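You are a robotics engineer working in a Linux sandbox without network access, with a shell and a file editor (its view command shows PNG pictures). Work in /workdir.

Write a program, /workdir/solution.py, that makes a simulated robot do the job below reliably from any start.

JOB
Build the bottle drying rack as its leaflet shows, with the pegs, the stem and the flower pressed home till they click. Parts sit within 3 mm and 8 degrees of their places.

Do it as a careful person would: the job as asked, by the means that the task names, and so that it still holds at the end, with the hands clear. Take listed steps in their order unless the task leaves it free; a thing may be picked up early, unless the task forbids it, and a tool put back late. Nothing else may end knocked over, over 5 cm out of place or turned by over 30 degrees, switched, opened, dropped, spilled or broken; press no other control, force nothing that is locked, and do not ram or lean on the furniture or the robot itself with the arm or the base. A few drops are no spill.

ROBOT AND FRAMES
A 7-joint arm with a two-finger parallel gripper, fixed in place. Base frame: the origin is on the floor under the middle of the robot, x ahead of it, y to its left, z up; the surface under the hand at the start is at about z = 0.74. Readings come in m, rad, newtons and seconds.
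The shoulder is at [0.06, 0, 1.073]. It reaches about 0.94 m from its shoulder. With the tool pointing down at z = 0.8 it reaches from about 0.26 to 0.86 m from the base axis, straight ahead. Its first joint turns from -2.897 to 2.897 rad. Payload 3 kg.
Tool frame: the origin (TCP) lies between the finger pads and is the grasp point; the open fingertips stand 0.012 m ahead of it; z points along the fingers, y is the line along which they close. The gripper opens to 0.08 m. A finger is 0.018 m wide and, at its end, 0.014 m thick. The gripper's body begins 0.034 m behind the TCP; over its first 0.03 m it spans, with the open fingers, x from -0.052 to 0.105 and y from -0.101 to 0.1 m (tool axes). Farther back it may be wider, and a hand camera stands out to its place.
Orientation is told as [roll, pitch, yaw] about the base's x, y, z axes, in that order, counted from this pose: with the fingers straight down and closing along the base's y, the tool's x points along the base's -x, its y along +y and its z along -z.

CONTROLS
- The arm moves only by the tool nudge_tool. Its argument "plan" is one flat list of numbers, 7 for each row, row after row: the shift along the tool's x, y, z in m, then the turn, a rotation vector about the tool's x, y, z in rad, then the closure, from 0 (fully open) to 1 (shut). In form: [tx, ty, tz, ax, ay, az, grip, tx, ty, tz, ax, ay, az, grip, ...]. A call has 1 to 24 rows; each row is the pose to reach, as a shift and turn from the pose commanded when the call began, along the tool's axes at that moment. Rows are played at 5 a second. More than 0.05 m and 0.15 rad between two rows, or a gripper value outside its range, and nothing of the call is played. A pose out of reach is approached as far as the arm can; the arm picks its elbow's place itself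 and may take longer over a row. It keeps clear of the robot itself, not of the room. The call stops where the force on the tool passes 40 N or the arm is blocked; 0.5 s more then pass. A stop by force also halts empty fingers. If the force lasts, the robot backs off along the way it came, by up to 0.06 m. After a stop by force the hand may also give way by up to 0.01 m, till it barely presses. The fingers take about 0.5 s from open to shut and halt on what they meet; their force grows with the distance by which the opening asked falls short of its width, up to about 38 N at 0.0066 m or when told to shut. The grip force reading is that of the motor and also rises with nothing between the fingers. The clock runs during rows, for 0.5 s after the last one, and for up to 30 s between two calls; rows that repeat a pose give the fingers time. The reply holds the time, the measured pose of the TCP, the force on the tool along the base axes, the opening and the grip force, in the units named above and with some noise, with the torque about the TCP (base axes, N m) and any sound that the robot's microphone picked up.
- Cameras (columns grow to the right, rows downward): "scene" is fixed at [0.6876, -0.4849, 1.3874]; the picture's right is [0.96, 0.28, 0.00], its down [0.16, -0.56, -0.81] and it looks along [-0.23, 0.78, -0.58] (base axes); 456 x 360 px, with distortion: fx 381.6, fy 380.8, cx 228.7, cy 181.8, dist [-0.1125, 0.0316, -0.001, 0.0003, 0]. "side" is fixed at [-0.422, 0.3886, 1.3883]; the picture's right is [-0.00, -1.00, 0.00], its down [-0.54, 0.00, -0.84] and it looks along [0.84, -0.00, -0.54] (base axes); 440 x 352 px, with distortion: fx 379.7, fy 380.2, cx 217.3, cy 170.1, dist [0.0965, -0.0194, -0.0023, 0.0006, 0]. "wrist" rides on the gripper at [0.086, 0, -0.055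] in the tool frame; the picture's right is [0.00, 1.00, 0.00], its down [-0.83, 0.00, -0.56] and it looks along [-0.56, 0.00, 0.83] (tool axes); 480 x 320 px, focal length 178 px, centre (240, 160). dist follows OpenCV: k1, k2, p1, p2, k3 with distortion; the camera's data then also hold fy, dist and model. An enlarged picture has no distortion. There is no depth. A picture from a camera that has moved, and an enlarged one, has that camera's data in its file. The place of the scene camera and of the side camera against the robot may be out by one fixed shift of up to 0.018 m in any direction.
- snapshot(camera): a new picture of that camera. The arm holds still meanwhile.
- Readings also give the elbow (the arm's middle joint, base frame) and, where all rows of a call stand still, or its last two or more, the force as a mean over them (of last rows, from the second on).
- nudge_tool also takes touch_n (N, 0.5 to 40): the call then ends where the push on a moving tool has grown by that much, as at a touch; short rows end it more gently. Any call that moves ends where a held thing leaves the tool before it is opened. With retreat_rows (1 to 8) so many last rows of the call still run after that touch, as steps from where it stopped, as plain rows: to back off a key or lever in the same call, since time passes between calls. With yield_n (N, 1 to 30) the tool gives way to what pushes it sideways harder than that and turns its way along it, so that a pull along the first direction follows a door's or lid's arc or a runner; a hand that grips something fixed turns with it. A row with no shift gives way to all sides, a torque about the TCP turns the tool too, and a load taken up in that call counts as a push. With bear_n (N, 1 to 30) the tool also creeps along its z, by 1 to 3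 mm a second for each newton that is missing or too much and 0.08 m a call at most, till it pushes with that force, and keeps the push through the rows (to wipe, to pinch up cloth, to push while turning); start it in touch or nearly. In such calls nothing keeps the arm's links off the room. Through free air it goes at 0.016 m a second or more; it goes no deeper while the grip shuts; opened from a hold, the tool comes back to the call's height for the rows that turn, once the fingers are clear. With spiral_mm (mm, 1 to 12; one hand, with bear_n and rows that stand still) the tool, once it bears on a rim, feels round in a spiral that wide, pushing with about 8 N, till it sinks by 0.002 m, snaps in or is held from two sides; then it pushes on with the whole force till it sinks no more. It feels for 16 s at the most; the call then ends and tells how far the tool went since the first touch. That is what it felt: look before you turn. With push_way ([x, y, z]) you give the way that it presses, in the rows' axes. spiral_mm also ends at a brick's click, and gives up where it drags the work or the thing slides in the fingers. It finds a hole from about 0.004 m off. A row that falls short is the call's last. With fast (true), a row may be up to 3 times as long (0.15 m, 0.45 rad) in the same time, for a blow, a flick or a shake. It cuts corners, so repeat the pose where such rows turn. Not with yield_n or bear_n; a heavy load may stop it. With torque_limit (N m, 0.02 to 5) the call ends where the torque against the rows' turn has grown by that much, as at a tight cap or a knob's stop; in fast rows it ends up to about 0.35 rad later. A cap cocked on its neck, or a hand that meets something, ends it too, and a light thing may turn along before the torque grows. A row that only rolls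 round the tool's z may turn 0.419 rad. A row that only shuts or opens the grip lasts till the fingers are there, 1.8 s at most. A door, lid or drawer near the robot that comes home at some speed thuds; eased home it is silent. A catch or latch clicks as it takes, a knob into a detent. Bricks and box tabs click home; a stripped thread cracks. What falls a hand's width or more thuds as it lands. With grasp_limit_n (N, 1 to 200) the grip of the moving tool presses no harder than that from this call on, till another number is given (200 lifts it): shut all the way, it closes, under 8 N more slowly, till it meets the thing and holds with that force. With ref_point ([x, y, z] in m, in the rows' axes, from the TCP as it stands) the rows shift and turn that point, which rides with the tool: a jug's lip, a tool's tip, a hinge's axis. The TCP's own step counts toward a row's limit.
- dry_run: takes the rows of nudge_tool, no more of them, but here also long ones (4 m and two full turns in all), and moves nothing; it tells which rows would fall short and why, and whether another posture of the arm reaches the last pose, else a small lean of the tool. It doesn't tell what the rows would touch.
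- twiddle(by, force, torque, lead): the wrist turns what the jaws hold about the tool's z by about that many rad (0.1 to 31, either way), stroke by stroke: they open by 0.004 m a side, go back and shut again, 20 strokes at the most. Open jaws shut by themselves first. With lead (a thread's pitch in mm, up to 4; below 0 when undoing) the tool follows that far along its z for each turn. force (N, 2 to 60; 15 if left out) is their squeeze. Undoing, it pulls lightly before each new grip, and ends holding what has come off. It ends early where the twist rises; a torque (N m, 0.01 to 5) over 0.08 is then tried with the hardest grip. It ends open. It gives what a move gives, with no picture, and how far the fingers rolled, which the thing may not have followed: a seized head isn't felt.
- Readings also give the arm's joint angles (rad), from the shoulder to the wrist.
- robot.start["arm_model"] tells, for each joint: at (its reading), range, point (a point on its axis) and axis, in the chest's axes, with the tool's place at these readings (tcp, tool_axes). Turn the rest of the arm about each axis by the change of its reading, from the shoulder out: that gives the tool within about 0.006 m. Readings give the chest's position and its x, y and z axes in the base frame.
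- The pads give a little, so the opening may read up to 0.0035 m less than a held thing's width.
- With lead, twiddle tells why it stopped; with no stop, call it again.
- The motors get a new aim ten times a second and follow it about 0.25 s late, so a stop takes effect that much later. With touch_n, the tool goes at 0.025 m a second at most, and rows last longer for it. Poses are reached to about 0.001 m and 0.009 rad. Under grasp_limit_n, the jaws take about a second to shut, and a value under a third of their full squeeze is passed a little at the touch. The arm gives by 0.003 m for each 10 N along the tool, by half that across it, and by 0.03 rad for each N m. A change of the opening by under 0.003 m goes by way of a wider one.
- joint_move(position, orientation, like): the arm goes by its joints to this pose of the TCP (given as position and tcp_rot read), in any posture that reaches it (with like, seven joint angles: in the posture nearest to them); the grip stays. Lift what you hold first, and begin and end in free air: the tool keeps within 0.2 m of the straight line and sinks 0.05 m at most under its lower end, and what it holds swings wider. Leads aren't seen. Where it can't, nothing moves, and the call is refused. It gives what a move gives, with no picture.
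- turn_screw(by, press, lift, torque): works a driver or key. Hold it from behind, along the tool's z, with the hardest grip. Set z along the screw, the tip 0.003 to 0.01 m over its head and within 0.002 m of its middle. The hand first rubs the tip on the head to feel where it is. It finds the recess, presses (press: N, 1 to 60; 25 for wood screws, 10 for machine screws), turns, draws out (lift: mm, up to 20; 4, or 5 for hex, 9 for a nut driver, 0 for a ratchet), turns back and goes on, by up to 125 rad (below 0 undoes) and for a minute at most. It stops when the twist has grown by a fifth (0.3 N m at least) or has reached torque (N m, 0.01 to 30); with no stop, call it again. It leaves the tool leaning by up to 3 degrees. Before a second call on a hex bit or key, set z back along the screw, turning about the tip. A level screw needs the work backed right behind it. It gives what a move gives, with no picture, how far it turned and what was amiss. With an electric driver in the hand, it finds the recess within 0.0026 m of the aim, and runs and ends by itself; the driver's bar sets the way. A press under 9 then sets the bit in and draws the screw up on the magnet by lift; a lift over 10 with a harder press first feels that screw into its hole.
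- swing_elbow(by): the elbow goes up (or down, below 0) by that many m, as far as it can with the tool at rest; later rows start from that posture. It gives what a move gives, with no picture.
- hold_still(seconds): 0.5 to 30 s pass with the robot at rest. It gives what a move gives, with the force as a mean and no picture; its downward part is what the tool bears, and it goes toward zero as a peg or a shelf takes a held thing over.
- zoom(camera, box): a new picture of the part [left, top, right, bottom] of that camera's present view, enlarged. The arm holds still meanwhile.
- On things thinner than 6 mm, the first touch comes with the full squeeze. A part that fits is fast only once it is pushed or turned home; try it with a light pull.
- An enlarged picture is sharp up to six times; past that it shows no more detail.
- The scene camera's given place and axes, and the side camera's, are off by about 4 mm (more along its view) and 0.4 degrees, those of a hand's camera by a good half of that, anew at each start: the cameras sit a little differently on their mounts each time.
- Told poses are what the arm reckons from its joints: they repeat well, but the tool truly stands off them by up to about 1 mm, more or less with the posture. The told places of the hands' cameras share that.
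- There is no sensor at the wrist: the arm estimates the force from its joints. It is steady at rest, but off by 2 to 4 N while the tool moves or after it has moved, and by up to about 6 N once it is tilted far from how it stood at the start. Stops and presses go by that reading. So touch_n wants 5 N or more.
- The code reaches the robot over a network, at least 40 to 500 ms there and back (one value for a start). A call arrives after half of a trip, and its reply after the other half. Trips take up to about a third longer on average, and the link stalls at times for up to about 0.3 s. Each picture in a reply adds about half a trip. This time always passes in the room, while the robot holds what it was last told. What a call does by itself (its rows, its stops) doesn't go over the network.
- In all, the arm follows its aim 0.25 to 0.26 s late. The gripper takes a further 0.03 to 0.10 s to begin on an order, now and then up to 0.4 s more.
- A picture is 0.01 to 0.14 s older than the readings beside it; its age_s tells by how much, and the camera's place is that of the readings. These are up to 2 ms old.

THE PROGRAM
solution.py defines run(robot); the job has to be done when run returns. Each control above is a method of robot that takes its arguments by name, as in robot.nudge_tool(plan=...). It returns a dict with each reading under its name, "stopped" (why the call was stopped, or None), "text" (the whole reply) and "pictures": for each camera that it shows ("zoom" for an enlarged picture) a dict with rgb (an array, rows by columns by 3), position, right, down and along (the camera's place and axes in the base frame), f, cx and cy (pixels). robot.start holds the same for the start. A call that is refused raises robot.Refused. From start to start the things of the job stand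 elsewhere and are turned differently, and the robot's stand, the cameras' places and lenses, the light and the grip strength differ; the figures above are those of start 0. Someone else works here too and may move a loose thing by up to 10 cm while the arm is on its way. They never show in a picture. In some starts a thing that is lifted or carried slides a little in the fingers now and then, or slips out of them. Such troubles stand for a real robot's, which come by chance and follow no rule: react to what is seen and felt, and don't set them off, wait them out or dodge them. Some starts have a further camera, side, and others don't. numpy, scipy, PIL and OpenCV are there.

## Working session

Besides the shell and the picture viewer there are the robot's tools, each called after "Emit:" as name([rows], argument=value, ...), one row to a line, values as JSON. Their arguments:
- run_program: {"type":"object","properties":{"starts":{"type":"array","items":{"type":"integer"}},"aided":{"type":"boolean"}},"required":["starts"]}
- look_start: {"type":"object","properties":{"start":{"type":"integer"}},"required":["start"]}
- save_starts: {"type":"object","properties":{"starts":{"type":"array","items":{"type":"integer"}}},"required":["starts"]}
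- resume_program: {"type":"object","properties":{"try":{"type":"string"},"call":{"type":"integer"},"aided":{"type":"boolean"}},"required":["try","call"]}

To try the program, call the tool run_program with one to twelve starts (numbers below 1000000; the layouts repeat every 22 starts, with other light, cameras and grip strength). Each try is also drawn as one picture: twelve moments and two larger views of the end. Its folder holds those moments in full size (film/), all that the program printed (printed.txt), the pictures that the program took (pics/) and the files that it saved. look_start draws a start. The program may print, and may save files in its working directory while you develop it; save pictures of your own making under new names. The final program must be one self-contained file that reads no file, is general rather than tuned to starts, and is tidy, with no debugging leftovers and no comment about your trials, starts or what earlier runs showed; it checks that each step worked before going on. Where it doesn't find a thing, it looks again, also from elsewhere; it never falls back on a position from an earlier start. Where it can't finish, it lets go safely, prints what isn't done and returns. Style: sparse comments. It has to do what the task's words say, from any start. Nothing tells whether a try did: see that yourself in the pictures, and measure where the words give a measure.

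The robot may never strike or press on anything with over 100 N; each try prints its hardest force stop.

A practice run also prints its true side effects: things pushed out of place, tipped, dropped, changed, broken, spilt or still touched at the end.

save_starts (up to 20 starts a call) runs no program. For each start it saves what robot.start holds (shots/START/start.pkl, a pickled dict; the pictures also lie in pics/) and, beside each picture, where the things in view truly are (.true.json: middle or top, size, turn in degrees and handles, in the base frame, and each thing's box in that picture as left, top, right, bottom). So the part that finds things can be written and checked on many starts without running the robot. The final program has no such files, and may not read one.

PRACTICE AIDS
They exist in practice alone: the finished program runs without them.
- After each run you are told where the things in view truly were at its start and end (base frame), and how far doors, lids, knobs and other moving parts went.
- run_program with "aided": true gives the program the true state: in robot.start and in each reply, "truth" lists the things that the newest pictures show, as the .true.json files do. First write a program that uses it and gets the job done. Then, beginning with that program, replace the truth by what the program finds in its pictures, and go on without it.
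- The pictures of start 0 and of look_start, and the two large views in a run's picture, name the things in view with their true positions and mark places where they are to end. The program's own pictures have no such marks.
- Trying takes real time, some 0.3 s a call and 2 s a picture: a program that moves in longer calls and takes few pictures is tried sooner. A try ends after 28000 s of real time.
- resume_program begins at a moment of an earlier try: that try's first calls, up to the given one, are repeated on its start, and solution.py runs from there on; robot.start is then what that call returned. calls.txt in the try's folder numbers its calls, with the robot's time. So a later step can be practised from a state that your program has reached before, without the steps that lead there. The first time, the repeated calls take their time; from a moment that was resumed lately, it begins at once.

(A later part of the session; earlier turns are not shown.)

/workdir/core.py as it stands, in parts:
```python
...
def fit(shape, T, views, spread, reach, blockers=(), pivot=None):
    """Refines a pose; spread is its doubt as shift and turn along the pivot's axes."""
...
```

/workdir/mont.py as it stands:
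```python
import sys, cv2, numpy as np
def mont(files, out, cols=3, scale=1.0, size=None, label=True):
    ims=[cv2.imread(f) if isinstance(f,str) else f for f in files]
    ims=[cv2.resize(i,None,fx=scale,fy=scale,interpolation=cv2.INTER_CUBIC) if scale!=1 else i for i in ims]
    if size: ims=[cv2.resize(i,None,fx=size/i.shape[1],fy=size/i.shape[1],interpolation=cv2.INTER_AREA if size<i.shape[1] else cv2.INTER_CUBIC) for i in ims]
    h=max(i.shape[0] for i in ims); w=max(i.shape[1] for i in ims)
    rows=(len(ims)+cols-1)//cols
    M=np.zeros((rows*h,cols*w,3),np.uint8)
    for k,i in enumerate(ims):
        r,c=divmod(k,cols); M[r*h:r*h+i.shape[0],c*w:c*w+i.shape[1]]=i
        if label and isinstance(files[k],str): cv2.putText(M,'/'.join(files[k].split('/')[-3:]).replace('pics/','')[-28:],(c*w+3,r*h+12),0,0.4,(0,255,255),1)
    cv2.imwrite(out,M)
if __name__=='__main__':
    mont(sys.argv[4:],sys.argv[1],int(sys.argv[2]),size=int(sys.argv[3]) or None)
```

Emit:
run_program(starts=[1,2,4,7], aided=true)

```text
start 1: the program ran to its end; ended at 624 s after 331 calls; force stops 0; side effects: dr low is still touched; picture: runs/016_start1/film.png
truly, at the start (base frame, m): drying rack base middle [0.547, -0.004, 0.756], turned -94.0 degrees; plate hoop middle [0.422, 0.431, 0.782], turned -92.0 degrees; plate hoop middle [0.42, 0.387, 0.782], turned -92.0 degrees; plate hoop middle [0.418, 0.342, 0.782], turned -92.0 degrees; plate hoop middle [0.416, 0.297, 0.782], turned -92.0 degrees; plate hoop middle [0.414, 0.252, 0.782], turned -92.0 degrees; wide branch ring middle [0.561, 0.429, 0.761], turned 132.0 degrees; narrow branch ring middle [0.591, 0.234, 0.761], turned -90.0 degrees; spacer sleeve middle [0.738, 0.349, 0.76], turned 16.0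 degrees; spoon pot middle [0.598, -0.438, 0.784], turned -104.0 degrees; short bottle peg middle [0.418, -0.255, 0.788], turned -90.0 degrees; short bottle peg middle [0.418, -0.415, 0.788], turned -90.0 degrees; short bottle peg middle [0.518, -0.335, 0.788], turned -90.0 degrees; tall bottle peg middle [0.418, -0.335, 0.811], turned -90.0 degrees; tall bottle peg middle [0.518, -0.255, 0.811], turned -90.0 degrees; tall bottle peg middle [0.518, -0.415, 0.811], turned -90.0 degrees
truly, at the end (base frame, m): drying rack base middle [0.547, -0.004, 0.756], turned -94.0 degrees; plate hoop middle [0.508, 0.134, 0.797], turned -93.0 degrees; plate hoop middle [0.506, 0.104, 0.797], turned -93.0 degrees; plate hoop middle [0.504, 0.074, 0.797], turned -93.0 degrees; plate hoop middle [0.502, 0.044, 0.797], turned -93.0 degrees; plate hoop middle [0.5, 0.014, 0.797], turned -93.0 degrees; wide branch ring middle [0.606, 0.098, 0.977], turned 86.0 degrees; narrow branch ring middle [0.591, 0.234, 0.761], turned -90.0 degrees; spacer sleeve middle [0.738, 0.349, 0.76], turned 16.0 degrees; spoon pot middle [0.604, 0.008, 0.799], turned -32.0 degrees; short bottle peg middle [0.479, -0.065, 0.803], turned 11.0 degrees; short bottle peg middle [0.608, -0.073, 0.803], turned -18.0 degrees; short bottle peg middle [0.543, -0.069, 0.803], turned -123.0 degrees; tall bottle peg middle [0.539, -0.134, 0.826], turned -63.0 degrees; tall bottle peg middle [0.474, -0.13, 0.826], turned -94.0 degrees; tall bottle peg middle [0.604, -0.138, 0.826], turned -64.0 degrees
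ool) [ 0.4 -0.1  0.6] mm rot [-0.7  2.   0.1] deg z 0.7453
    width 0.0
    SETBACK the grasp missed the stem
#299 stem at [ 0.6279 -0.2717  0.7466] lean 10 wrist -0.84 tilt 0.17 stretch 0.594 room 0.1982 0.1s
      #301 fit090 stem q 0.72 d(tool) [ 0.  -0.4 -0.2] mm rot [ 0.2 -0.2  0. ] deg z 0.7468
      #303 fit091 stem q 0.73 d(tool) [ 1.5 -0.1 -2.8] mm rot [-0.1 -0.3 -0. ] deg z 0.7497
      #303 fit092 stem q 0.70 d(tool) [ 0.9  0.3 -1.4] mm rot [-0.2  0.1 -0. ] deg z 0.7484
    width 0.0112
    placing cost 0.00
      #310 fit093 base q 0.71 d(tool) [-0.2 -0.3 -0.1] mm rot [0.  0.  0.1] deg z 0.7388
      #310 fit094 stem q 0.67 d(tool) [-1.4  1.6 -0.6] mm rot [ 0.1 -0.4 -0. ] deg z 0.9077
      #312 fit095 base q 0.67 d(tool) [-0.5  0.1 -0. ] mm rot [ 0.  -0.   0.2] deg z 0.7388
      #312 fit096 stem q 0.73 d(tool) [ 0.7 -0.8 -0.1] mm rot [0.2 0.4 0. ] deg z 0.7842
      #314 t=594.5 nudge_tool stopped in row 9: the force on the tool changed by as much as was aske | heard snap [0.6039, 0.0969, 0.9359] [-4.2, -1.7, 1.6] 0.0112
    lowered True 0.0029 of 0.012 stop 0.0 True [-4.2, -1.7, 1.6]
#316 wide ring at [0.5609 0.4315 0.7426] lean 0 wrist -0.76 tilt 0.01 stretch 0.579 room 0.0433 0.0s
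      #318 fit097 wide ring q 0.84 d(tool) [-0.3 -0.1  1.1] mm rot [0.2 0.  0. ] deg z 0.7414
      #320 fit098 wide ring q 0.81 d(tool) [ 0.5  0.1 -1.4] mm rot [0.2 0.  0.1] deg z 0.7428
      #320 fit099 wide ring q 0.83 d(tool) [ 0.4  0.1 -1.2] mm rot [0.1 0.  0.1] deg z 0.7427
    width 0.0241
    placing cost 0.00
      #327 fit100 base q 0.71 d(tool) [ 0.6 -0.2 -0.1] mm rot [ 0.1  0.  -0.1] deg z 0.7390
      #327 fit101 wide ring q 0.83 d(tool) [2.1 1.6 0. ] mm rot [-0.1  0.2 -0. ] deg z 0.9875
      #329 fit102 base q 0.00 d(tool) [ 0.  0. -0.] mm rot [-0.  0. -0.] deg z 0.7390
    SETBACK the base is not where it was
Traceback (most recent call last):
  File "solution.py", line 1191, in run
    _run(Spy(robot))
    ~~~~^^^^^^^^^^^^
  File "solution.py", line 1130, in run
    Builder(robot).build()
    ~~~~~~~~~~~~~~~~~~~~^^
  File "solution.py", line 1111, in build
    self.install(seat)
    ~~~~~~~~~~~~^^^^^^
  File "solution.py", line 1080, in install
    self.see_base(view, mouth(), 0.002)
    ~~~~~~~~~~~~~^^^^^^^^^^^^^^^^^^^^^^
  File "solution.py", line 1057, in see_base
    raise Setback('the base is not where it was')
<run_path>.Setback: the base is not where it was

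calls 332 real 1061 s sim 621.5 {'nudge_tool': 867, 'snapshot': 75, 'zoom': 51}

start 2: the program ran to its end; ended at 108 s after 53 calls; force stops 0; side effects: dr hoop4 is still touched; picture: runs/016_start2/film.png
truly, at the start (base frame, m): drying rack base middle [0.193, -0.504, 0.756], turned -42.0 degrees; plate hoop middle [0.446, -0.088, 0.782], turned -135.0 degrees; plate hoop middle [0.414, -0.12, 0.782], turned -135.0 degrees; plate hoop middle [0.383, -0.152, 0.782], turned -135.0 degrees; plate hoop middle [0.351, -0.184, 0.782], turned -135.0 degrees; plate hoop middle [0.319, -0.216, 0.782], turned -135.0 degrees; wide branch ring middle [0.553, -0.181, 0.761], turned 33.0 degrees; narrow branch ring middle [0.598, -0.28, 0.761], turned 166.0 degrees; spacer sleeve middle [0.559, -0.058, 0.76], turned 18.0 degrees; spoon pot middle [0.002, -0.851, 0.784], turned 48.0 degrees; short bottle peg middle [-0.021, -0.554, 0.788], turned -137.0 degrees; short bottle peg middle [-0.138, -0.662, 0.788], turned -137.0 degrees; short bottle peg middle [-0.012, -0.681, 0.788], turned -137.0 degrees; tall bottle peg middle [-0.08, -0.608, 0.811], turned -137.0 degrees; tall bottle peg middle [0.047, -0.627, 0.811], turned -137.0 degrees; tall bottle peg middle [-0.07, -0.736, 0.811], turned -137.0 degrees
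truly, at the end (base frame, m): drying rack base middle [0.193, -0.504, 0.756], turned -42.0 degrees; plate hoop middle [0.446, -0.088, 0.782], turned -135.0 degrees; plate hoop middle [0.414, -0.12, 0.782], turned -135.0 degrees; plate hoop middle [0.383, -0.152, 0.782], turned -135.0 degrees; plate hoop middle [0.351, -0.184, 0.782], turned -135.0 degrees; plate hoop middle [0.154, -0.524, 0.85], turned 139.0 degrees; wide branch ring middle [0.553, -0.181, 0.761], turned 33.0 degrees; narrow branch ring middle [0.598, -0.28, 0.761], turned 166.0 degrees; spacer sleeve middle [0.559, -0.058, 0.76], turned 18.0 degrees; spoon pot middle [0.002, -0.851, 0.784], turned 48.0 degrees; short bottle peg middle [-0.021, -0.554, 0.788], turned -137.0 degrees; short bottle peg middle [-0.138, -0.662, 0.788], turned -137.0 degrees; short bottle peg middle [-0.012, -0.681, 0.788], turned -137.0 degrees; tall bottle peg middle [-0.08, -0.608, 0.811], turned -137.0 degrees; tall bottle peg middle [0.047, -0.627, 0.811], turned -137.0 degrees; tall bottle peg middle [-0.07, -0.736, 0.811], turned -137.0 degrees
      #5 fit000 base q 0.09 d(tool) [-3.  -1.8 -0.7] mm rot [ 0.3  0.  -1.2] deg z 0.7401
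      #5 fit001 base q 0.14 d(tool) [-0.8  1.7 -0.2] mm rot [ 0.1  0.  -0.6] deg z 0.7401
      #5 fit002 base q 0.15 d(tool) [-1.2 -1.2 -0.4] mm rot [ 0.3 -0.  -1.4] deg z 0.7402
      #7 fit003 base q 0.72 d(tool) [-1.5 -1.1 -0.6] mm rot [-0.2 -0.1  1.5] deg z 0.7403
      #7 fit004 base q 0.27 d(tool) [ 2.3 -1.7  0.8] mm rot [ 0.2 -0.  -0.8] deg z 0.7396
      #7 fit005 base q 0.31 d(tool) [2.2 0.9 0.4] mm rot [ 0.8  0.  -3.7] deg z 0.7400
#40 hoop at [ 0.3205 -0.2161  0.744 ] lean 3 wrist -0.87 tilt 0.06 stretch 0.251 room 0.0314 0.1s
      #42 fit006 hoop q 0.83 d(tool) [-0.4 -0.2  0.6] mm rot [ 0.1 -0.2 -0.3] deg z 0.7434
      #44 fit007 hoop q 0.79 d(tool) [ 0.1  0.3 -0.1] mm rot [0.  0.3 0. ] deg z 0.7435
      #44 fit008 hoop q 0.80 d(tool) [0.  0.3 0. ] mm rot [0.  0.2 0.1] deg z 0.7434
    width 0.0065
    placing cost 0.01
      #51 fit009 base q 0.85 d(tool) [-0.3 -0.1 -0.1] mm rot [ 0. -0. -0.] deg z 0.7396
      #51 fit010 hoop q 0.28 d(tool) [0.9 0.6 0.2] mm rot [-0.6  0.5 -1.1] deg z 0.8112
    SETBACK the hoop is not in the hand as it should be
Traceback (most recent call last):
  File "solution.py", line 1191, in run
    _run(Spy(robot))
    ~~~~^^^^^^^^^^^^
  File "solution.py", line 1130, in run
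    Builder(robot).build()
    ~~~~~~~~~~~~~~~~~~~~^^
  File "solution.py", line 1111, in build
    self.install(seat)
    ~~~~~~~~~~~~^^^^^^
  File "solution.py", line 1075, in install
    self.see_held(view, ())
    ~~~~~~~~~~~~~^^^^^^^^^^
  File "solution.py", line 1048, in see_held
    raise Setback(f'the {held.shape.name} is not in the hand as it should be')
<run_path>.Setback: the hoop is not in the hand as it should be

calls 54 real 170 s sim 107.6 {'nudge_tool': 104, 'snapshot': 19, 'zoom': 8}

start 4: the program ran to its end; ended at 474 s after 309 calls; force stops 0; side effects: dr low is still touched; picture: runs/016_start4/film.png
truly, at the start (base frame, m): drying rack base middle [0.508, -0.161, 0.756], turned -86.0 degrees; plate hoop middle [0.371, 0.285, 0.782], turned -90.0 degrees; plate hoop middle [0.371, 0.24, 0.782], turned -90.0 degrees; plate hoop middle [0.371, 0.195, 0.782], turned -90.0 degrees; plate hoop middle [0.371, 0.15, 0.782], turned -90.0 degrees; plate hoop middle [0.37, 0.105, 0.782], turned -90.0 degrees; wide branch ring middle [0.697, 0.184, 0.757], turned 0.0 degrees; narrow branch ring middle [0.333, -0.168, 0.757], turned -3.0 degrees; spacer sleeve middle [0.513, 0.259, 0.764], turned -134.0 degrees; spoon pot middle [0.704, -0.487, 0.78], turned -110.0 degrees; short bottle peg middle [0.368, -0.405, 0.788], turned -90.0 degrees; short bottle peg middle [0.368, -0.565, 0.788], turned -90.0 degrees; short bottle peg middle [0.468, -0.485, 0.788], turned -90.0 degrees; tall bottle peg middle [0.368, -0.485, 0.811], turned -90.0 degrees; tall bottle peg middle [0.468, -0.405, 0.811], turned -90.0 degrees; tall bottle peg middle [0.468, -0.565, 0.811], turned -90.0 degrees
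truly, at the end (base frame, m): drying rack base middle [0.508, -0.161, 0.756], turned -86.0 degrees; plate hoop middle [0.45, -0.029, 0.797], turned -86.0 degrees; plate hoop middle [0.453, -0.064, 0.797], turned -86.0 degrees; plate hoop middle [0.455, -0.091, 0.797], turned -86.0 degrees; plate hoop middle [0.457, -0.121, 0.797], turned -86.0 degrees; plate hoop middle [0.459, -0.15, 0.797], turned -87.0 degrees; wide branch ring middle [0.55, -0.054, 0.98], turned 106.0 degrees; narrow branch ring middle [0.333, -0.168, 0.757], turned -3.0 degrees; spacer sleeve middle [0.513, 0.259, 0.764], turned -134.0 degrees; spoon pot middle [0.562, -0.142, 0.799], turned 108.0 degrees; short bottle peg middle [0.448, -0.231, 0.803], turned 8.0 degrees; short bottle peg middle [0.578, -0.221, 0.803], turned -81.0 degrees; short bottle peg middle [0.513, -0.226, 0.803], turned -128.0 degrees; tall bottle peg middle [0.518, -0.291, 0.826], turned -22.0 degrees; tall bottle peg middle [0.584, -0.286, 0.826], turned 112.0 degrees; tall bottle peg middle [0.453, -0.296, 0.826], turned -52.0 degrees
d snap [0.5839, -0.2861, 0.8684] [0.9, 2.0, 7.6] 0.0113
    pressed True [0.9, 2.0, 7.6] -0.0003800276933001445
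#276 stem at [ 0.5801 -0.4255  0.7445] lean 0 wrist -0.67 tilt 0.01 stretch 0.584 room 0.0807 0.1s
      #279 fit089 stem q 0.68 d(tool) [ 1.3 -2.8 -0.6] mm rot [0.1 0.1 0. ] deg z 0.7451
      #281 fit090 stem q 0.71 d(tool) [ 0.4 -0.  -2.4] mm rot [-0.1 -0.4  0. ] deg z 0.7475
      #281 fit091 stem q 0.69 d(tool) [ 0.4 -0.  -2.1] mm rot [-0.1 -0.3  0. ] deg z 0.7472
    width 0.0111
    placing cost 0.00
      #288 fit092 base q 0.70 d(tool) [-0.2  1.2 -0. ] mm rot [ 0.  -0.  -0.1] deg z 0.7378
      #288 fit093 stem q 0.67 d(tool) [ 1.9 -0.3 -0.1] mm rot [-0.4  0.6  0. ] deg z 0.9070
      #290 fit094 base q 0.71 d(tool) [ 0.  -0.6 -0. ] mm rot [ 0. -0. -0.] deg z 0.7378
      #290 fit095 stem q 0.73 d(tool) [ 0.  -0.5 -0.3] mm rot [-0. -0.  0.] deg z 0.7824
      #292 t=447.2 nudge_tool stopped in row 9: the force on the tool changed by as much as was aske | heard snap [0.5507, -0.052, 0.9367] [-4.2, 1.3, 0.3] 0.0111
    lowered True 0.0035 of 0.012 stop 0.0 True [-4.2, 1.3, 0.3]
#294 wide ring at [0.6966 0.1827 0.7393] lean 1 wrist -2.44 tilt 0.02 stretch 0.579 room 0.0298 0.4s
      #296 fit096 wide ring q 0.78 d(tool) [0.1 0.9 1.9] mm rot [ 0.8  0.4 -0.4] deg z 0.7375
      #298 fit097 wide ring q 0.80 d(tool) [-0.4 -0.9 -0. ] mm rot [-0.2 -0.4 -0. ] deg z 0.7375
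      #298 fit098 wide ring q 0.77 d(tool) [-0.4 -0.8 -0.1] mm rot [-0.3 -0.3 -0. ] deg z 0.7375
    width 0.0243
    placing cost 0.00
      #305 fit099 base q 0.72 d(tool) [ 0.3 -0.4 -0. ] mm rot [ 0.   0.  -0.1] deg z 0.7379
      #305 fit100 wide ring q 0.33 d(tool) [-0.7 -0.8  0.2] mm rot [0.1 0.5 0.8] deg z 0.9867
      #307 fit101 base q 0.00 d(tool) [-0. -0.  0.] mm rot [ 0. -0. -0.] deg z 0.7379
    SETBACK the base is not where it was
Traceback (most recent call last):
  File "solution.py", line 1191, in run
    _run(Spy(robot))
    ~~~~^^^^^^^^^^^^
  File "solution.py", line 1130, in run
    Builder(robot).build()
    ~~~~~~~~~~~~~~~~~~~~^^
  File "solution.py", line 1111, in build
    self.install(seat)
    ~~~~~~~~~~~~^^^^^^
  File "solution.py", line 1080, in install
    self.see_base(view, mouth(), 0.002)
    ~~~~~~~~~~~~~^^^^^^^^^^^^^^^^^^^^^^
  File "solution.py", line 1057, in see_base
    raise Setback('the base is not where it was')
<run_path>.Setback: the base is not where it was

calls 310 real 878 s sim 473.6 {'nudge_tool': 750, 'snapshot': 42, 'zoom': 35}

start 7: the program ran to its end; ended at 349 s after 196 calls; force stops 0; side effects: none; picture: runs/016_start7/film.png
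truly, at the start (base frame, m): drying rack base middle [0.49, 0.403, 0.756], turned -125.0 degrees; plate hoop middle [0.113, 0.623, 0.782], turned -45.0 degrees; plate hoop middle [0.145, 0.591, 0.782], turned -45.0 degrees; plate hoop middle [0.177, 0.559, 0.782], turned -45.0 degrees; plate hoop middle [0.209, 0.528, 0.782], turned -45.0 degrees; plate hoop middle [0.241, 0.496, 0.782], turned -45.0 degrees; wide branch ring middle [0.415, 0.735, 0.757], turned 164.0 degrees; narrow branch ring middle [0.244, 0.778, 0.761], turned -59.0 degrees; spacer sleeve middle [0.282, 0.728, 0.764], turned 7.0 degrees; spoon pot middle [0.857, 0.307, 0.78], turned -135.0 degrees; short bottle peg middle [0.571, 0.138, 0.788], turned -46.0 degrees; short bottle peg middle [0.684, 0.024, 0.788], turned -46.0 degrees; short bottle peg middle [0.699, 0.151, 0.788], turned -46.0 degrees; tall bottle peg middle [0.627, 0.081, 0.811], turned -46.0 degrees; tall bottle peg middle [0.643, 0.208, 0.811], turned -46.0 degrees; tall bottle peg middle [0.755, 0.094, 0.811], turned -46.0 degrees
truly, at the end (base frame, m): drying rack base middle [0.49, 0.403, 0.756], turned -125.0 degrees; plate hoop middle [0.529, 0.541, 0.797], turned 55.0 degrees; plate hoop middle [0.512, 0.517, 0.797], turned 55.0 degrees; plate hoop middle [0.492, 0.488, 0.797], turned 55.0 degrees; plate hoop middle [0.474, 0.464, 0.797], turned 55.0 degrees; plate hoop middle [0.457, 0.439, 0.797], turned 55.0 degrees; wide branch ring middle [0.415, 0.735, 0.757], turned 164.0 degrees; narrow branch ring middle [0.244, 0.778, 0.761], turned -59.0 degrees; spacer sleeve middle [0.282, 0.728, 0.764], turned 7.0 degrees; spoon pot middle [0.857, 0.307, 0.78], turned -135.0 degrees; short bottle peg middle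 [0.571, 0.138, 0.788], turned -46.0 degrees; short bottle peg middle [0.684, 0.024, 0.788], turned -46.0 degrees; short bottle peg middle [0.699, 0.151, 0.788], turned -46.0 degrees; tall bottle peg middle [0.627, 0.081, 0.811], turned -46.0 degrees; tall bottle peg middle [0.643, 0.208, 0.811], turned -46.0 degrees; tall bottle peg middle [0.755, 0.094, 0.811], turned -46.0 degrees
433
      #81 fit018 hoop q 0.73 d(tool) [ 0.1 -0.1  0.8] mm rot [ 0.  -0.3  0.1] deg z 0.7425
      #81 fit019 hoop q 0.79 d(tool) [ 0.  -0.   1.1] mm rot [-0.  -0.4  0. ] deg z 0.7422
    width 0.0066
    placing cost 0.59
      #89 fit020 base q 0.85 d(tool) [ 0.1  0.1 -0.3] mm rot [ 0.1 -0.   0.2] deg z 0.7401
      #89 fit021 hoop q 0.79 d(tool) [ 0.3 -2.5  0.2] mm rot [0.7 0.2 0.3] deg z 0.8531
      #91 fit022 base q 0.85 d(tool) [0.1 0.1 0.3] mm rot [-0.   0.  -0.2] deg z 0.7399
      #91 fit023 hoop q 0.74 d(tool) [ 0.7  0.1 -0.4] mm rot [-0.   0.3  0.3] deg z 0.7857
    lowered False -0.0016 of 0.0132 stop 0.0 False [-0.8, 1.8, 0.3]
#95 hoop at [0.1439 0.5934 0.7436] lean 2 wrist -1.41 tilt 0.04 stretch 0.507 room 0.0309 0.0s
      #99 fit024 hoop q 0.85 d(tool) [-1.5  0.2  0. ] mm rot [-0.6 -0.1  0.2] deg z 0.7436
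      #101 fit025 hoop q 0.75 d(tool) [0.2 0.4 0.6] mm rot [-0.2 -0.6 -0. ] deg z 0.7430
      #101 fit026 hoop q 0.81 d(tool) [0.1 0.3 0.4] mm rot [-0.1 -1.1  0.1] deg z 0.7432
    width 0.0066
    placing cost 0.59
      #109 fit027 base q 0.84 d(tool) [ 0.2  0.  -0.3] mm rot [0.  0.  0.2] deg z 0.7402
      #109 fit028 hoop q 0.79 d(tool) [ 0.4 -2.3  0.2] mm rot [0.6 0.3 0.6] deg z 0.8527
      #111 fit029 base q 0.81 d(tool) [-0.2 -0.3  0.3] mm rot [ 0.   0.  -0.2] deg z 0.7399
      #111 fit030 hoop q 0.76 d(tool) [ 0.7 -0.3 -0.2] mm rot [0.  0.3 0.2] deg z 0.7859
    lowered False -0.0017 of 0.0132 stop 0.0 False [-1.2, 2.6, 2.8]
#115 hoop at [0.1113 0.6262 0.7436] lean 4 wrist -1.48 tilt 0.06 stretch 0.530 room 0.1039 0.0s
      #119 fit031 hoop q 0.85 d(tool) [-0.7 -0.7  0.3] mm rot [ 0.5  0.7 -0.1] deg z 0.7433
      #121 fit032 hoop q 0.72 d(tool) [0.2 0.1 0.7] mm rot [-0.1 -0.6  0.2] deg z 0.7426
      #121 fit033 hoop q 0.79 d(tool) [0.2 0.1 0.8] mm rot [-0.1 -0.4  0.1] deg z 0.7425
    width 0.0066
    placing cost 0.59
      #129 fit034 base q 0.83 d(tool) [ 0.8  0.2 -0.2] mm rot [0.  0.  0.2] deg z 0.7401
      #129 fit035 hoop q 0.78 d(tool) [ 0.7 -2.4  0.1] mm rot [1.1 0.4 0.5] deg z 0.8531
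      #131 fit036 base q 0.77 d(tool) [-0.8 -0.2  0.1] mm rot [ 0.   0.  -0.2] deg z 0.7399
      #131 fit037 hoop q 0.74 d(tool) [ 0.2 -0.6 -0.3] mm rot [-0.   0.1  0. ] deg z 0.7854
    lowered False -0.0016 of 0.0132 stop 0.0 False [-1.5, 1.4, 1.2]
    SETBACK no pot is within reach
    SETBACK no pot is within reach
    SETBACK no pot is within reach
calls 197 real 555 s sim 348.7 {'nudge_tool': 397, 'snapshot': 51, 'zoom': 15}
```

```bash
cd /workdir && cat > show.sh <<'E'
#!/bin/bash
# compact view of a run's printout
grep -v ' fit[0-9]* ' runs/$1/printed.txt | sed 's/nudge_tool stopped in row/row/; s/the force on the tool changed by as much as was aske/touch/' | cut -c1-170 | grep -v '^  File\|^    ~\|^    [a-zA-Z_.]*(.*)$'
E
chmod +x show.sh; ./show.sh 016_start1 | sed -n '21,200p'
```

```text
#127 pot at [ 0.598  -0.4362  0.7442] lean 1 wrist -1.16 tilt 0.01 stretch 0.609 room 0.0205 0.5s
    width 0.0534
    placing cost 0.02
    lowered False -0.0011 of 0.0092 stop 0 False [0.2, -1.1, 4.7]
#145 short peg at [ 0.4186 -0.2535  0.7434] lean 1 wrist -0.96 tilt 0.17 stretch 0.324 room 0.0286 0.4s
    width 0.0116
    placing cost 0.01
      #161 t=319.4 row 9: touch | heard None [0.4794, -0.0645, 0.8273] [0.5, -0.5, -0.9] 0.0116
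    lowered True 0.0034 of 0.012 stop 0.0 False [0.5, -0.5, -0.9]
    pressed False [-1.2, 0.5, 7.1] 0.002629702056009542
      #163 t=322.9 nudge_tool  | heard snap [0.4796, -0.0648, 0.8245] [-2.3, 1.4, 11.6] 0.0116
    pressed True [-2.3, 1.4, 11.6] 0.0006314807374233622
#166 short peg at [ 0.5186 -0.3338  0.7443] lean 0 wrist 0.62 tilt 0.01 stretch 0.480 room 0.0174 0.6s
    width 0.0116
    placing cost 0.05
      #182 t=357.4 row 9: touch | heard None [0.5441, -0.069, 0.8294] [-0.6, -0.4, 0.7] 0.0116
    lowered True 0.0035 of 0.012 stop 0.0 False [-0.6, -0.4, 0.7]
    pressed False [-3.0, 0.1, 8.3] 0.0033682686905057713
      #184 t=361.0 nudge_tool  | heard snap [0.5446, -0.0691, 0.8256] [-1.7, -0.5, 8.8] 0.0116
    pressed True [-1.7, -0.5, 8.8] -0.0003317313094942653
#187 short peg at [ 0.4181 -0.4141  0.7444] lean 0 wrist -2.03 tilt 0.01 stretch 0.461 room 0.0114 0.5s
    width 0.0116
    placing cost 0.05
      #203 t=397.6 row 9: touch | heard None [0.6078, -0.0728, 0.828] [-1.7, -0.5, 0.6] 0.0116
    lowered True 0.0031 of 0.012 stop 0.0 False [-1.7, -0.5, 0.6]
    pressed False [-4.0, 0.3, 8.0] 0.002938539104109128
      #205 t=401.2 nudge_tool  | heard snap [0.6082, -0.0727, 0.8247] [-4.2, 1.2, 10.1] 0.0116
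    pressed True [-4.2, 1.2, 10.1] -0.00016146089589086365
#208 tall peg at [ 0.5184 -0.2535  0.7436] lean 0 wrist -0.55 tilt 0.00 stretch 0.435 room 0.0503 0.1s
    width 0.0114
    placing cost 0.00
      #224 t=432.2 row 9: touch | heard None [0.474, -0.13, 0.8739] [-1.0, -1.0, 0.5] 0.0114
    lowered True 0.0041 of 0.012 stop 0.0 False [-1.0, -1.0, 0.5]
    pressed False [-2.7, -0.1, 9.8] 0.003984269359115555
      #226 t=435.7 nudge_tool  | heard snap [0.4744, -0.1299, 0.8699] [-2.0, -1.0, 10.2] 0.0114
    pressed True [-2.0, -1.0, 10.2] 8.103723310270983e-05
#229 tall peg at [ 0.4183 -0.3336  0.7431] lean 0 wrist -0.83 tilt 0.17 stretch 0.438 room 0.0648 0.2s
    width 0.0114
    placing cost 0.01
      #245 t=466.4 row 9: touch | heard None [0.5385, -0.1335, 0.8714] [-1.4, -0.7, -0.1] 0.0114
    lowered True 0.0029 of 0.012 stop 0.0 False [-1.4, -0.7, -0.1]
    pressed False [-3.2, 0.0, 6.3] 0.0028904789194449387
      #247 t=469.9 nudge_tool  | heard snap [0.5396, -0.134, 0.8683] [-3.7, 0.2, 9.6] 0.0114
    pressed True [-3.7, 0.2, 9.6] -0.0002083212440100457
#250 tall peg at [ 0.5185 -0.4136  0.7444] lean 0 wrist -1.11 tilt 0.17 stretch 0.564 room 0.1437 0.2s
    width 0.0114
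    placing cost 0.01
      #266 t=500.6 row 9: touch | heard None [0.6034, -0.1374, 0.8727] [0.0, -0.4, -1.9] 0.0114
    lowered True 0.0025 of 0.012 stop 0.0 False [0.0, -0.4, -1.9]
    pressed False [-1.9, 0.3, 5.3] 0.0025157886049457234
      #268 t=504.2 nudge_tool  | heard snap [0.604, -0.1374, 0.8701] [-3.8, 0.9, 9.8] 0.0114
    pressed True [-3.8, 0.9, 9.8] -8.544755236816748e-05
#271 stem at [ 0.6288 -0.2734  0.7456] lean 0 wrist -0.87 tilt 0.00 stretch 0.544 room 0.0910 0.1s
    width 0.0
    SETBACK the grasp missed the stem
#299 stem at [ 0.6279 -0.2717  0.7466] lean 10 wrist -0.84 tilt 0.17 stretch 0.594 room 0.1982 0.1s
    width 0.0112
    placing cost 0.00
      #314 t=594.5 row 9: touch | heard snap [0.6039, 0.0969, 0.9359] [-4.2, -1.7, 1.6] 0.0112
    lowered True 0.0029 of 0.012 stop 0.0 True [-4.2, -1.7, 1.6]
#316 wide ring at [0.5609 0.4315 0.7426] lean 0 wrist -0.76 tilt 0.01 stretch 0.579 room 0.0433 0.0s
    width 0.0241
    placing cost 0.00
    SETBACK the base is not where it was
Traceback (most recent call last):
<run_path>.Setback: the base is not where it was

calls 332 real 1061 s sim 621.5 {'nudge_tool': 867, 'snapshot': 75, 'zoom': 51}
```

```bash
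cd /workdir && grep -n -A8 '^#271' runs/016_start1/printed.txt; head -60 runs/016_start4/printed.txt | tail -50; head -30 runs/016_start7/printed.txt; cat > tr.py <<'E'
import pickle,sys
L=pickle.load(open(f'/workdir/runs/{sys.argv[1]}/log.pkl','rb')); last={}
lo,hi=int(sys.argv[3]),int(sys.argv[4])
for i,(n,k,r) in enumerate(L):
    if lo<=i<=hi:
        T=[(t['centre'],t['yaw'],t['tilt']) for t in r.get('truth',[]) if sys.argv[2] in t['name']]
        print(i,n[:5],r.get('t'),r.get('position'),r.get('tcp_rot'),r.get('ft_force'),r.get('grip_width'),[t for t in T if str(t) not in last]); last={str(t) for t in T}
E
python3 mont.py v/a.png 3 640 runs/016_start1/fits/{087,088,089}.jpg runs/016_start2/fits/010.jpg runs/016_start4/fits/100.jpg runs/016_start7/fits/021.jpg
```

```text
160:#271 stem at [ 0.6288 -0.2734  0.7456] lean 0 wrist -0.87 tilt 0.00 stretch 0.544 room 0.0910 0.1s
161-      #274 fit087 stem q 0.54 d(tool) [-0.7 -0.6 -0.3] mm rot [-3.1 -0.8  0. ] deg z 0.7459
162-      #276 fit088 stem q 0.47 d(tool) [ 0.6  0.4 -0.2] mm rot [-1.2 -0.4 -0. ] deg z 0.7461
163-      #276 fit089 stem q 0.45 d(tool) [ 0.4 -0.1  0.6] mm rot [-0.7  2.   0.1] deg z 0.7453
164-    width 0.0
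165-    SETBACK the grasp missed the stem
166-#299 stem at [ 0.6279 -0.2717  0.7466] lean 10 wrist -0.84 tilt 0.17 stretch 0.594 room 0.1982 0.1s
167-      #301 fit090 stem q 0.72 d(tool) [ 0.  -0.4 -0.2] mm rot [ 0.2 -0.2  0. ] deg z 0.7468
168-      #303 fit091 stem q 0.73 d(tool) [ 1.5 -0.1 -2.8] mm rot [-0.1 -0.3 -0. ] deg z 0.7497
      #49 fit007 hoop q 0.66 d(tool) [0.7 1.3 0.2] mm rot [-2.1  0.3 -1.3] deg z 0.8103
      #51 fit008 base q 0.84 d(tool) [-0.4 -0.  -0.3] mm rot [-0. -0. -0.] deg z 0.7379
      #51 fit009 hoop q 0.64 d(tool) [-0.1 -0.2 -0.1] mm rot [-0.2  0.   0.3] deg z 0.7827
    lowered False -0.0013 of 0.0132 stop 0.0 False [0.6, -0.1, 1.0]
#55 hoop at [0.371  0.1496 0.7427] lean 3 wrist -1.24 tilt 0.04 stretch 0.256 room 0.0308 0.1s
      #58 fit010 hoop q 0.80 d(tool) [-1.  -0.   0.2] mm rot [-0.7  0.4 -0.7] deg z 0.7425
      #60 fit011 hoop q 0.79 d(tool) [ 1.  -0.1  1.7] mm rot [0.2 0.5 0.3] deg z 0.7408
      #60 fit012 hoop q 0.78 d(tool) [ 0.9 -0.1  1.5] mm rot [0.1 0.3 0.3] deg z 0.7410
    width 0.0065
    placing cost 0.58
      #67 fit013 base q 0.82 d(tool) [0.3 0.1 0.1] mm rot [-0.   0.   0.1] deg z 0.7377
      #67 fit014 hoop q 0.65 d(tool) [ 0.1  1.5 -0. ] mm rot [-2.3  0.  -1.1] deg z 0.8107
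      #69 fit015 base q 0.84 d(tool) [-0.  -0.3 -0.1] mm rot [-0. -0. -0.] deg z 0.7378
      #69 fit016 hoop q 0.63 d(tool) [ 0.  -0.3 -0.2] mm rot [-0.1 -0.   0.2] deg z 0.7825
    lowered False -0.001 of 0.0132 stop 0.0 False [0.9, 2.0, 3.1]
#73 hoop at [0.3723 0.194  0.7429] lean 3 wrist -1.34 tilt 0.05 stretch 0.272 room 0.0298 0.0s
      #76 fit017 hoop q 0.82 d(tool) [-0.3  1.   0.3] mm rot [-1.2  0.6  0.1] deg z 0.7426
      #78 fit018 hoop q 0.74 d(tool) [ 0.7 -0.8  0.8] mm rot [0.5 0.4 0.3] deg z 0.7417
      #78 fit019 hoop q 0.74 d(tool) [ 0.4 -0.1  1.7] mm rot [ 0.   0.5 -0.1] deg z 0.7409
    width 0.0065
    placing cost 0.58
      #85 fit020 base q 0.81 d(tool) [-0.5  0.4  0.2] mm rot [ 0.  -0.  -0.1] deg z 0.7377
      #85 fit021 hoop q 0.66 d(tool) [0.1 0.6 0. ] mm rot [-1.6  0.1 -0.7] deg z 0.8108
      #87 fit022 base q 0.83 d(tool) [ 0.1 -0.7  0.1] mm rot [ 0.1 -0.1 -0.1] deg z 0.7377
      #87 fit023 hoop q 0.66 d(tool) [ 0.4 -0.5 -0.1] mm rot [-0.2  0.2  0. ] deg z 0.7828
      #89 t=152.6 nudge_tool stopped in row 10: the force on the tool changed by as much as was ask | heard None [0.4556, -0.09, 0.8289] [-0.2, 2.0, -0.4] 0.0065
    lowered True -0.0014 of 0.0132 stop 0.0 False [-0.2, 2.0, -0.4]
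#91 hoop at [0.37   0.2419 0.7434] lean 5 wrist -1.43 tilt 0.08 stretch 0.301 room 0.0297 0.1s
      #94 fit024 hoop q 0.78 d(tool) [-1.8 -0.8  0.2] mm rot [ 0.8  0.5 -0.5] deg z 0.7430
      #96 fit025 hoop q 0.77 d(tool) [ 0.6 -1.4  1.4] mm rot [ 0.6 -0.2  0.8] deg z 0.7416
      #96 fit026 hoop q 0.75 d(tool) [ 0.4 -1.4  2.1] mm rot [ 0.7 -0.   0.9] deg z 0.7408
    width 0.0065
    placing cost 0.58
      #103 fit027 base q 0.81 d(tool) [-0.2  0.7  0.2] mm rot [-0.   0.1  0.1] deg z 0.7375
      #103 fit028 hoop q 0.66 d(tool) [0.4 1.  0.1] mm rot [-1.8  0.2 -1. ] deg z 0.8108
      #105 fit029 base q 0.82 d(tool) [-0.1 -0.1  0. ] mm rot [-0. -0. -0.] deg z 0.7375
      #105 fit030 hoop q 0.65 d(tool) [-0.  -0.2 -0.2] mm rot [-0.2 -0.  -0. ] deg z 0.7824
    lowered False -0.0004 of 0.0132 stop 0.0 False [1.4, 1.1, 3.7]
#109 hoop at [0.3712 0.2859 0.7437] lean 4 wrist -1.53 tilt 0.07 stretch 0.325 room 0.1029 0.0s
      #112 fit031 hoop q 0.80 d(tool) [-0.5  0.1  0.6] mm rot [ 0.2  0.7 -0.6] deg z 0.7431
      #114 fit032 hoop q 0.76 d(tool) [-0.3 -2.9  1.3] mm rot [1.2 0.1 0.5] deg z 0.7416
      #114 fit033 hoop q 0.55 d(tool) [ 0.2 -1.4  0.2] mm rot [ 0.8  0.6 -1.6] deg z 0.7428
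    width 0.0067
    placing cost 0.57
      #121 fit034 base q 0.77 d(tool) [ 0.1 -0.1  0.1] mm rot [ 0. -0.  0.] deg z 0.7375
      #121 fit035 hoop q 0.65 d(tool) [ 0.7 -0.   0.3] mm rot [-1.   0.4 -1. ] deg z 0.8101
      #123 fit036 base q 0.77 d(tool) [ 0.2 -0.2  0.1] mm rot [ 0.  -0.  -0.1] deg z 0.7375
      #123 fit037 hoop q 0.64 d(tool) [ 0.1 -0.  -0. ] mm rot [-0.3  0.   0.1] deg z 0.7820
      #125 t=201.5 nudge_tool stopped in row 4: the force on the tool changed by as much as was aske | heard None [0.4511, -0.0308, 0.8451] [1.7, 0.9, 0.9] 0.0067
    lowered True 0.015 of 0.0132 stop 0.0 False [1.7, 0.9, 0.9]
      #5 fit000 base q 0.64 d(tool) [3.2 0.4 0.8] mm rot [-0.5 -0.1  1.9] deg z 0.7398
      #5 fit001 base q 0.30 d(tool) [ 5.  -1.5  0.8] mm rot [-0.4  0.   1.8] deg z 0.7402
      #5 fit002 base q 0.30 d(tool) [-2.2 -4.1 -0.7] mm rot [ 0.6  0.  -3.2] deg z 0.7402
#38 hoop at [0.24  0.499 0.744] lean 3 wrist -1.22 tilt 0.05 stretch 0.439 room 0.0313 0.2s
      #40 fit003 hoop q 0.87 d(tool) [-1.1 -0.9  0.1] mm rot [ 0.3  0.2 -0.1] deg z 0.7438
      #42 fit004 hoop q 0.73 d(tool) [0.3 1.2 0.9] mm rot [-0.7 -0.3 -0.2] deg z 0.7430
      #42 fit005 hoop q 0.78 d(tool) [0.3 1.  0.3] mm rot [-0.5 -0.8  0. ] deg z 0.7435
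    width 0.0066
    placing cost 0.02
      #49 fit006 base q 0.87 d(tool) [-0.1  0.   0.1] mm rot [0.  0.1 0. ] deg z 0.7399
      #49 fit007 hoop q 0.73 d(tool) [ 0.2 -1.8  0.3] mm rot [ 0.5  0.2 -0.9] deg z 0.8128
      #51 fit008 base q 0.87 d(tool) [ 0.1 -0.3 -0. ] mm rot [-0.1  0.  -0.1] deg z 0.7400
      #51 fit009 hoop q 0.76 d(tool) [ 0.7 -0.7  0.2] mm rot [0.2 0.4 1.5] deg z 0.7848
    lowered False -0.0015 of 0.0132 stop 0.0 False [-1.0, 2.4, 1.7]
#55 hoop at [0.2079 0.5306 0.7438] lean 3 wrist -1.29 tilt 0.05 stretch 0.458 room 0.0312 0.1s
      #59 fit010 hoop q 0.87 d(tool) [-1.  -0.3  0.2] mm rot [-0.2 -0.2 -0.1] deg z 0.7436
      #61 fit011 hoop q 0.72 d(tool) [-0.1  0.9  0.9] mm rot [-0.3 -0.1 -0.2] deg z 0.7428
      #61 fit012 hoop q 0.76 d(tool) [ 0.2  0.5 -0.1] mm rot [-0.1 -0.2  0.2] deg z 0.7438
    width 0.0066
    placing cost 0.60
      #69 fit013 base q 0.85 d(tool) [ 0.2  0.1 -0.1] mm rot [ 0.  -0.   0.1] deg z 0.7401
      #69 fit014 hoop q 0.78 d(tool) [ 1.8 -2.6  0.4] mm rot [0.9 1.  0. ] deg z 0.8527
      #71 fit015 base q 0.84 d(tool) [-0.2 -0.1  0.1] mm rot [-0.   0.  -0.2] deg z 0.7400
      #71 fit016 hoop q 0.73 d(tool) [-0.3  0.3  0. ] mm rot [-0.1 -0.1  0.2] deg z 0.7850
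    lowered False -0.0013 of 0.0132 stop 0.0 False [0.3, 2.3, 1.3]
#75 hoop at [0.1755 0.5621 0.7436] lean 3 wrist -1.35 tilt 0.05 stretch 0.481 room 0.0321 0.1s
      #79 fit017 hoop q 0.83 d(tool) [-1.4 -0.1  0.3] mm rot [-0.1  0.1  0.2] deg z 0.7433
      #81 fit018 hoop q 0.73 d(tool) [ 0.1 -0.1  0.8] mm rot [ 0.  -0.3  0.1] deg z 0.7425
      #81 fit019 hoop q 0.79 d(tool) [ 0.  -0.   1.1] mm rot [-0.  -0.4  0. ] deg z 0.7422
    width 0.0066
```

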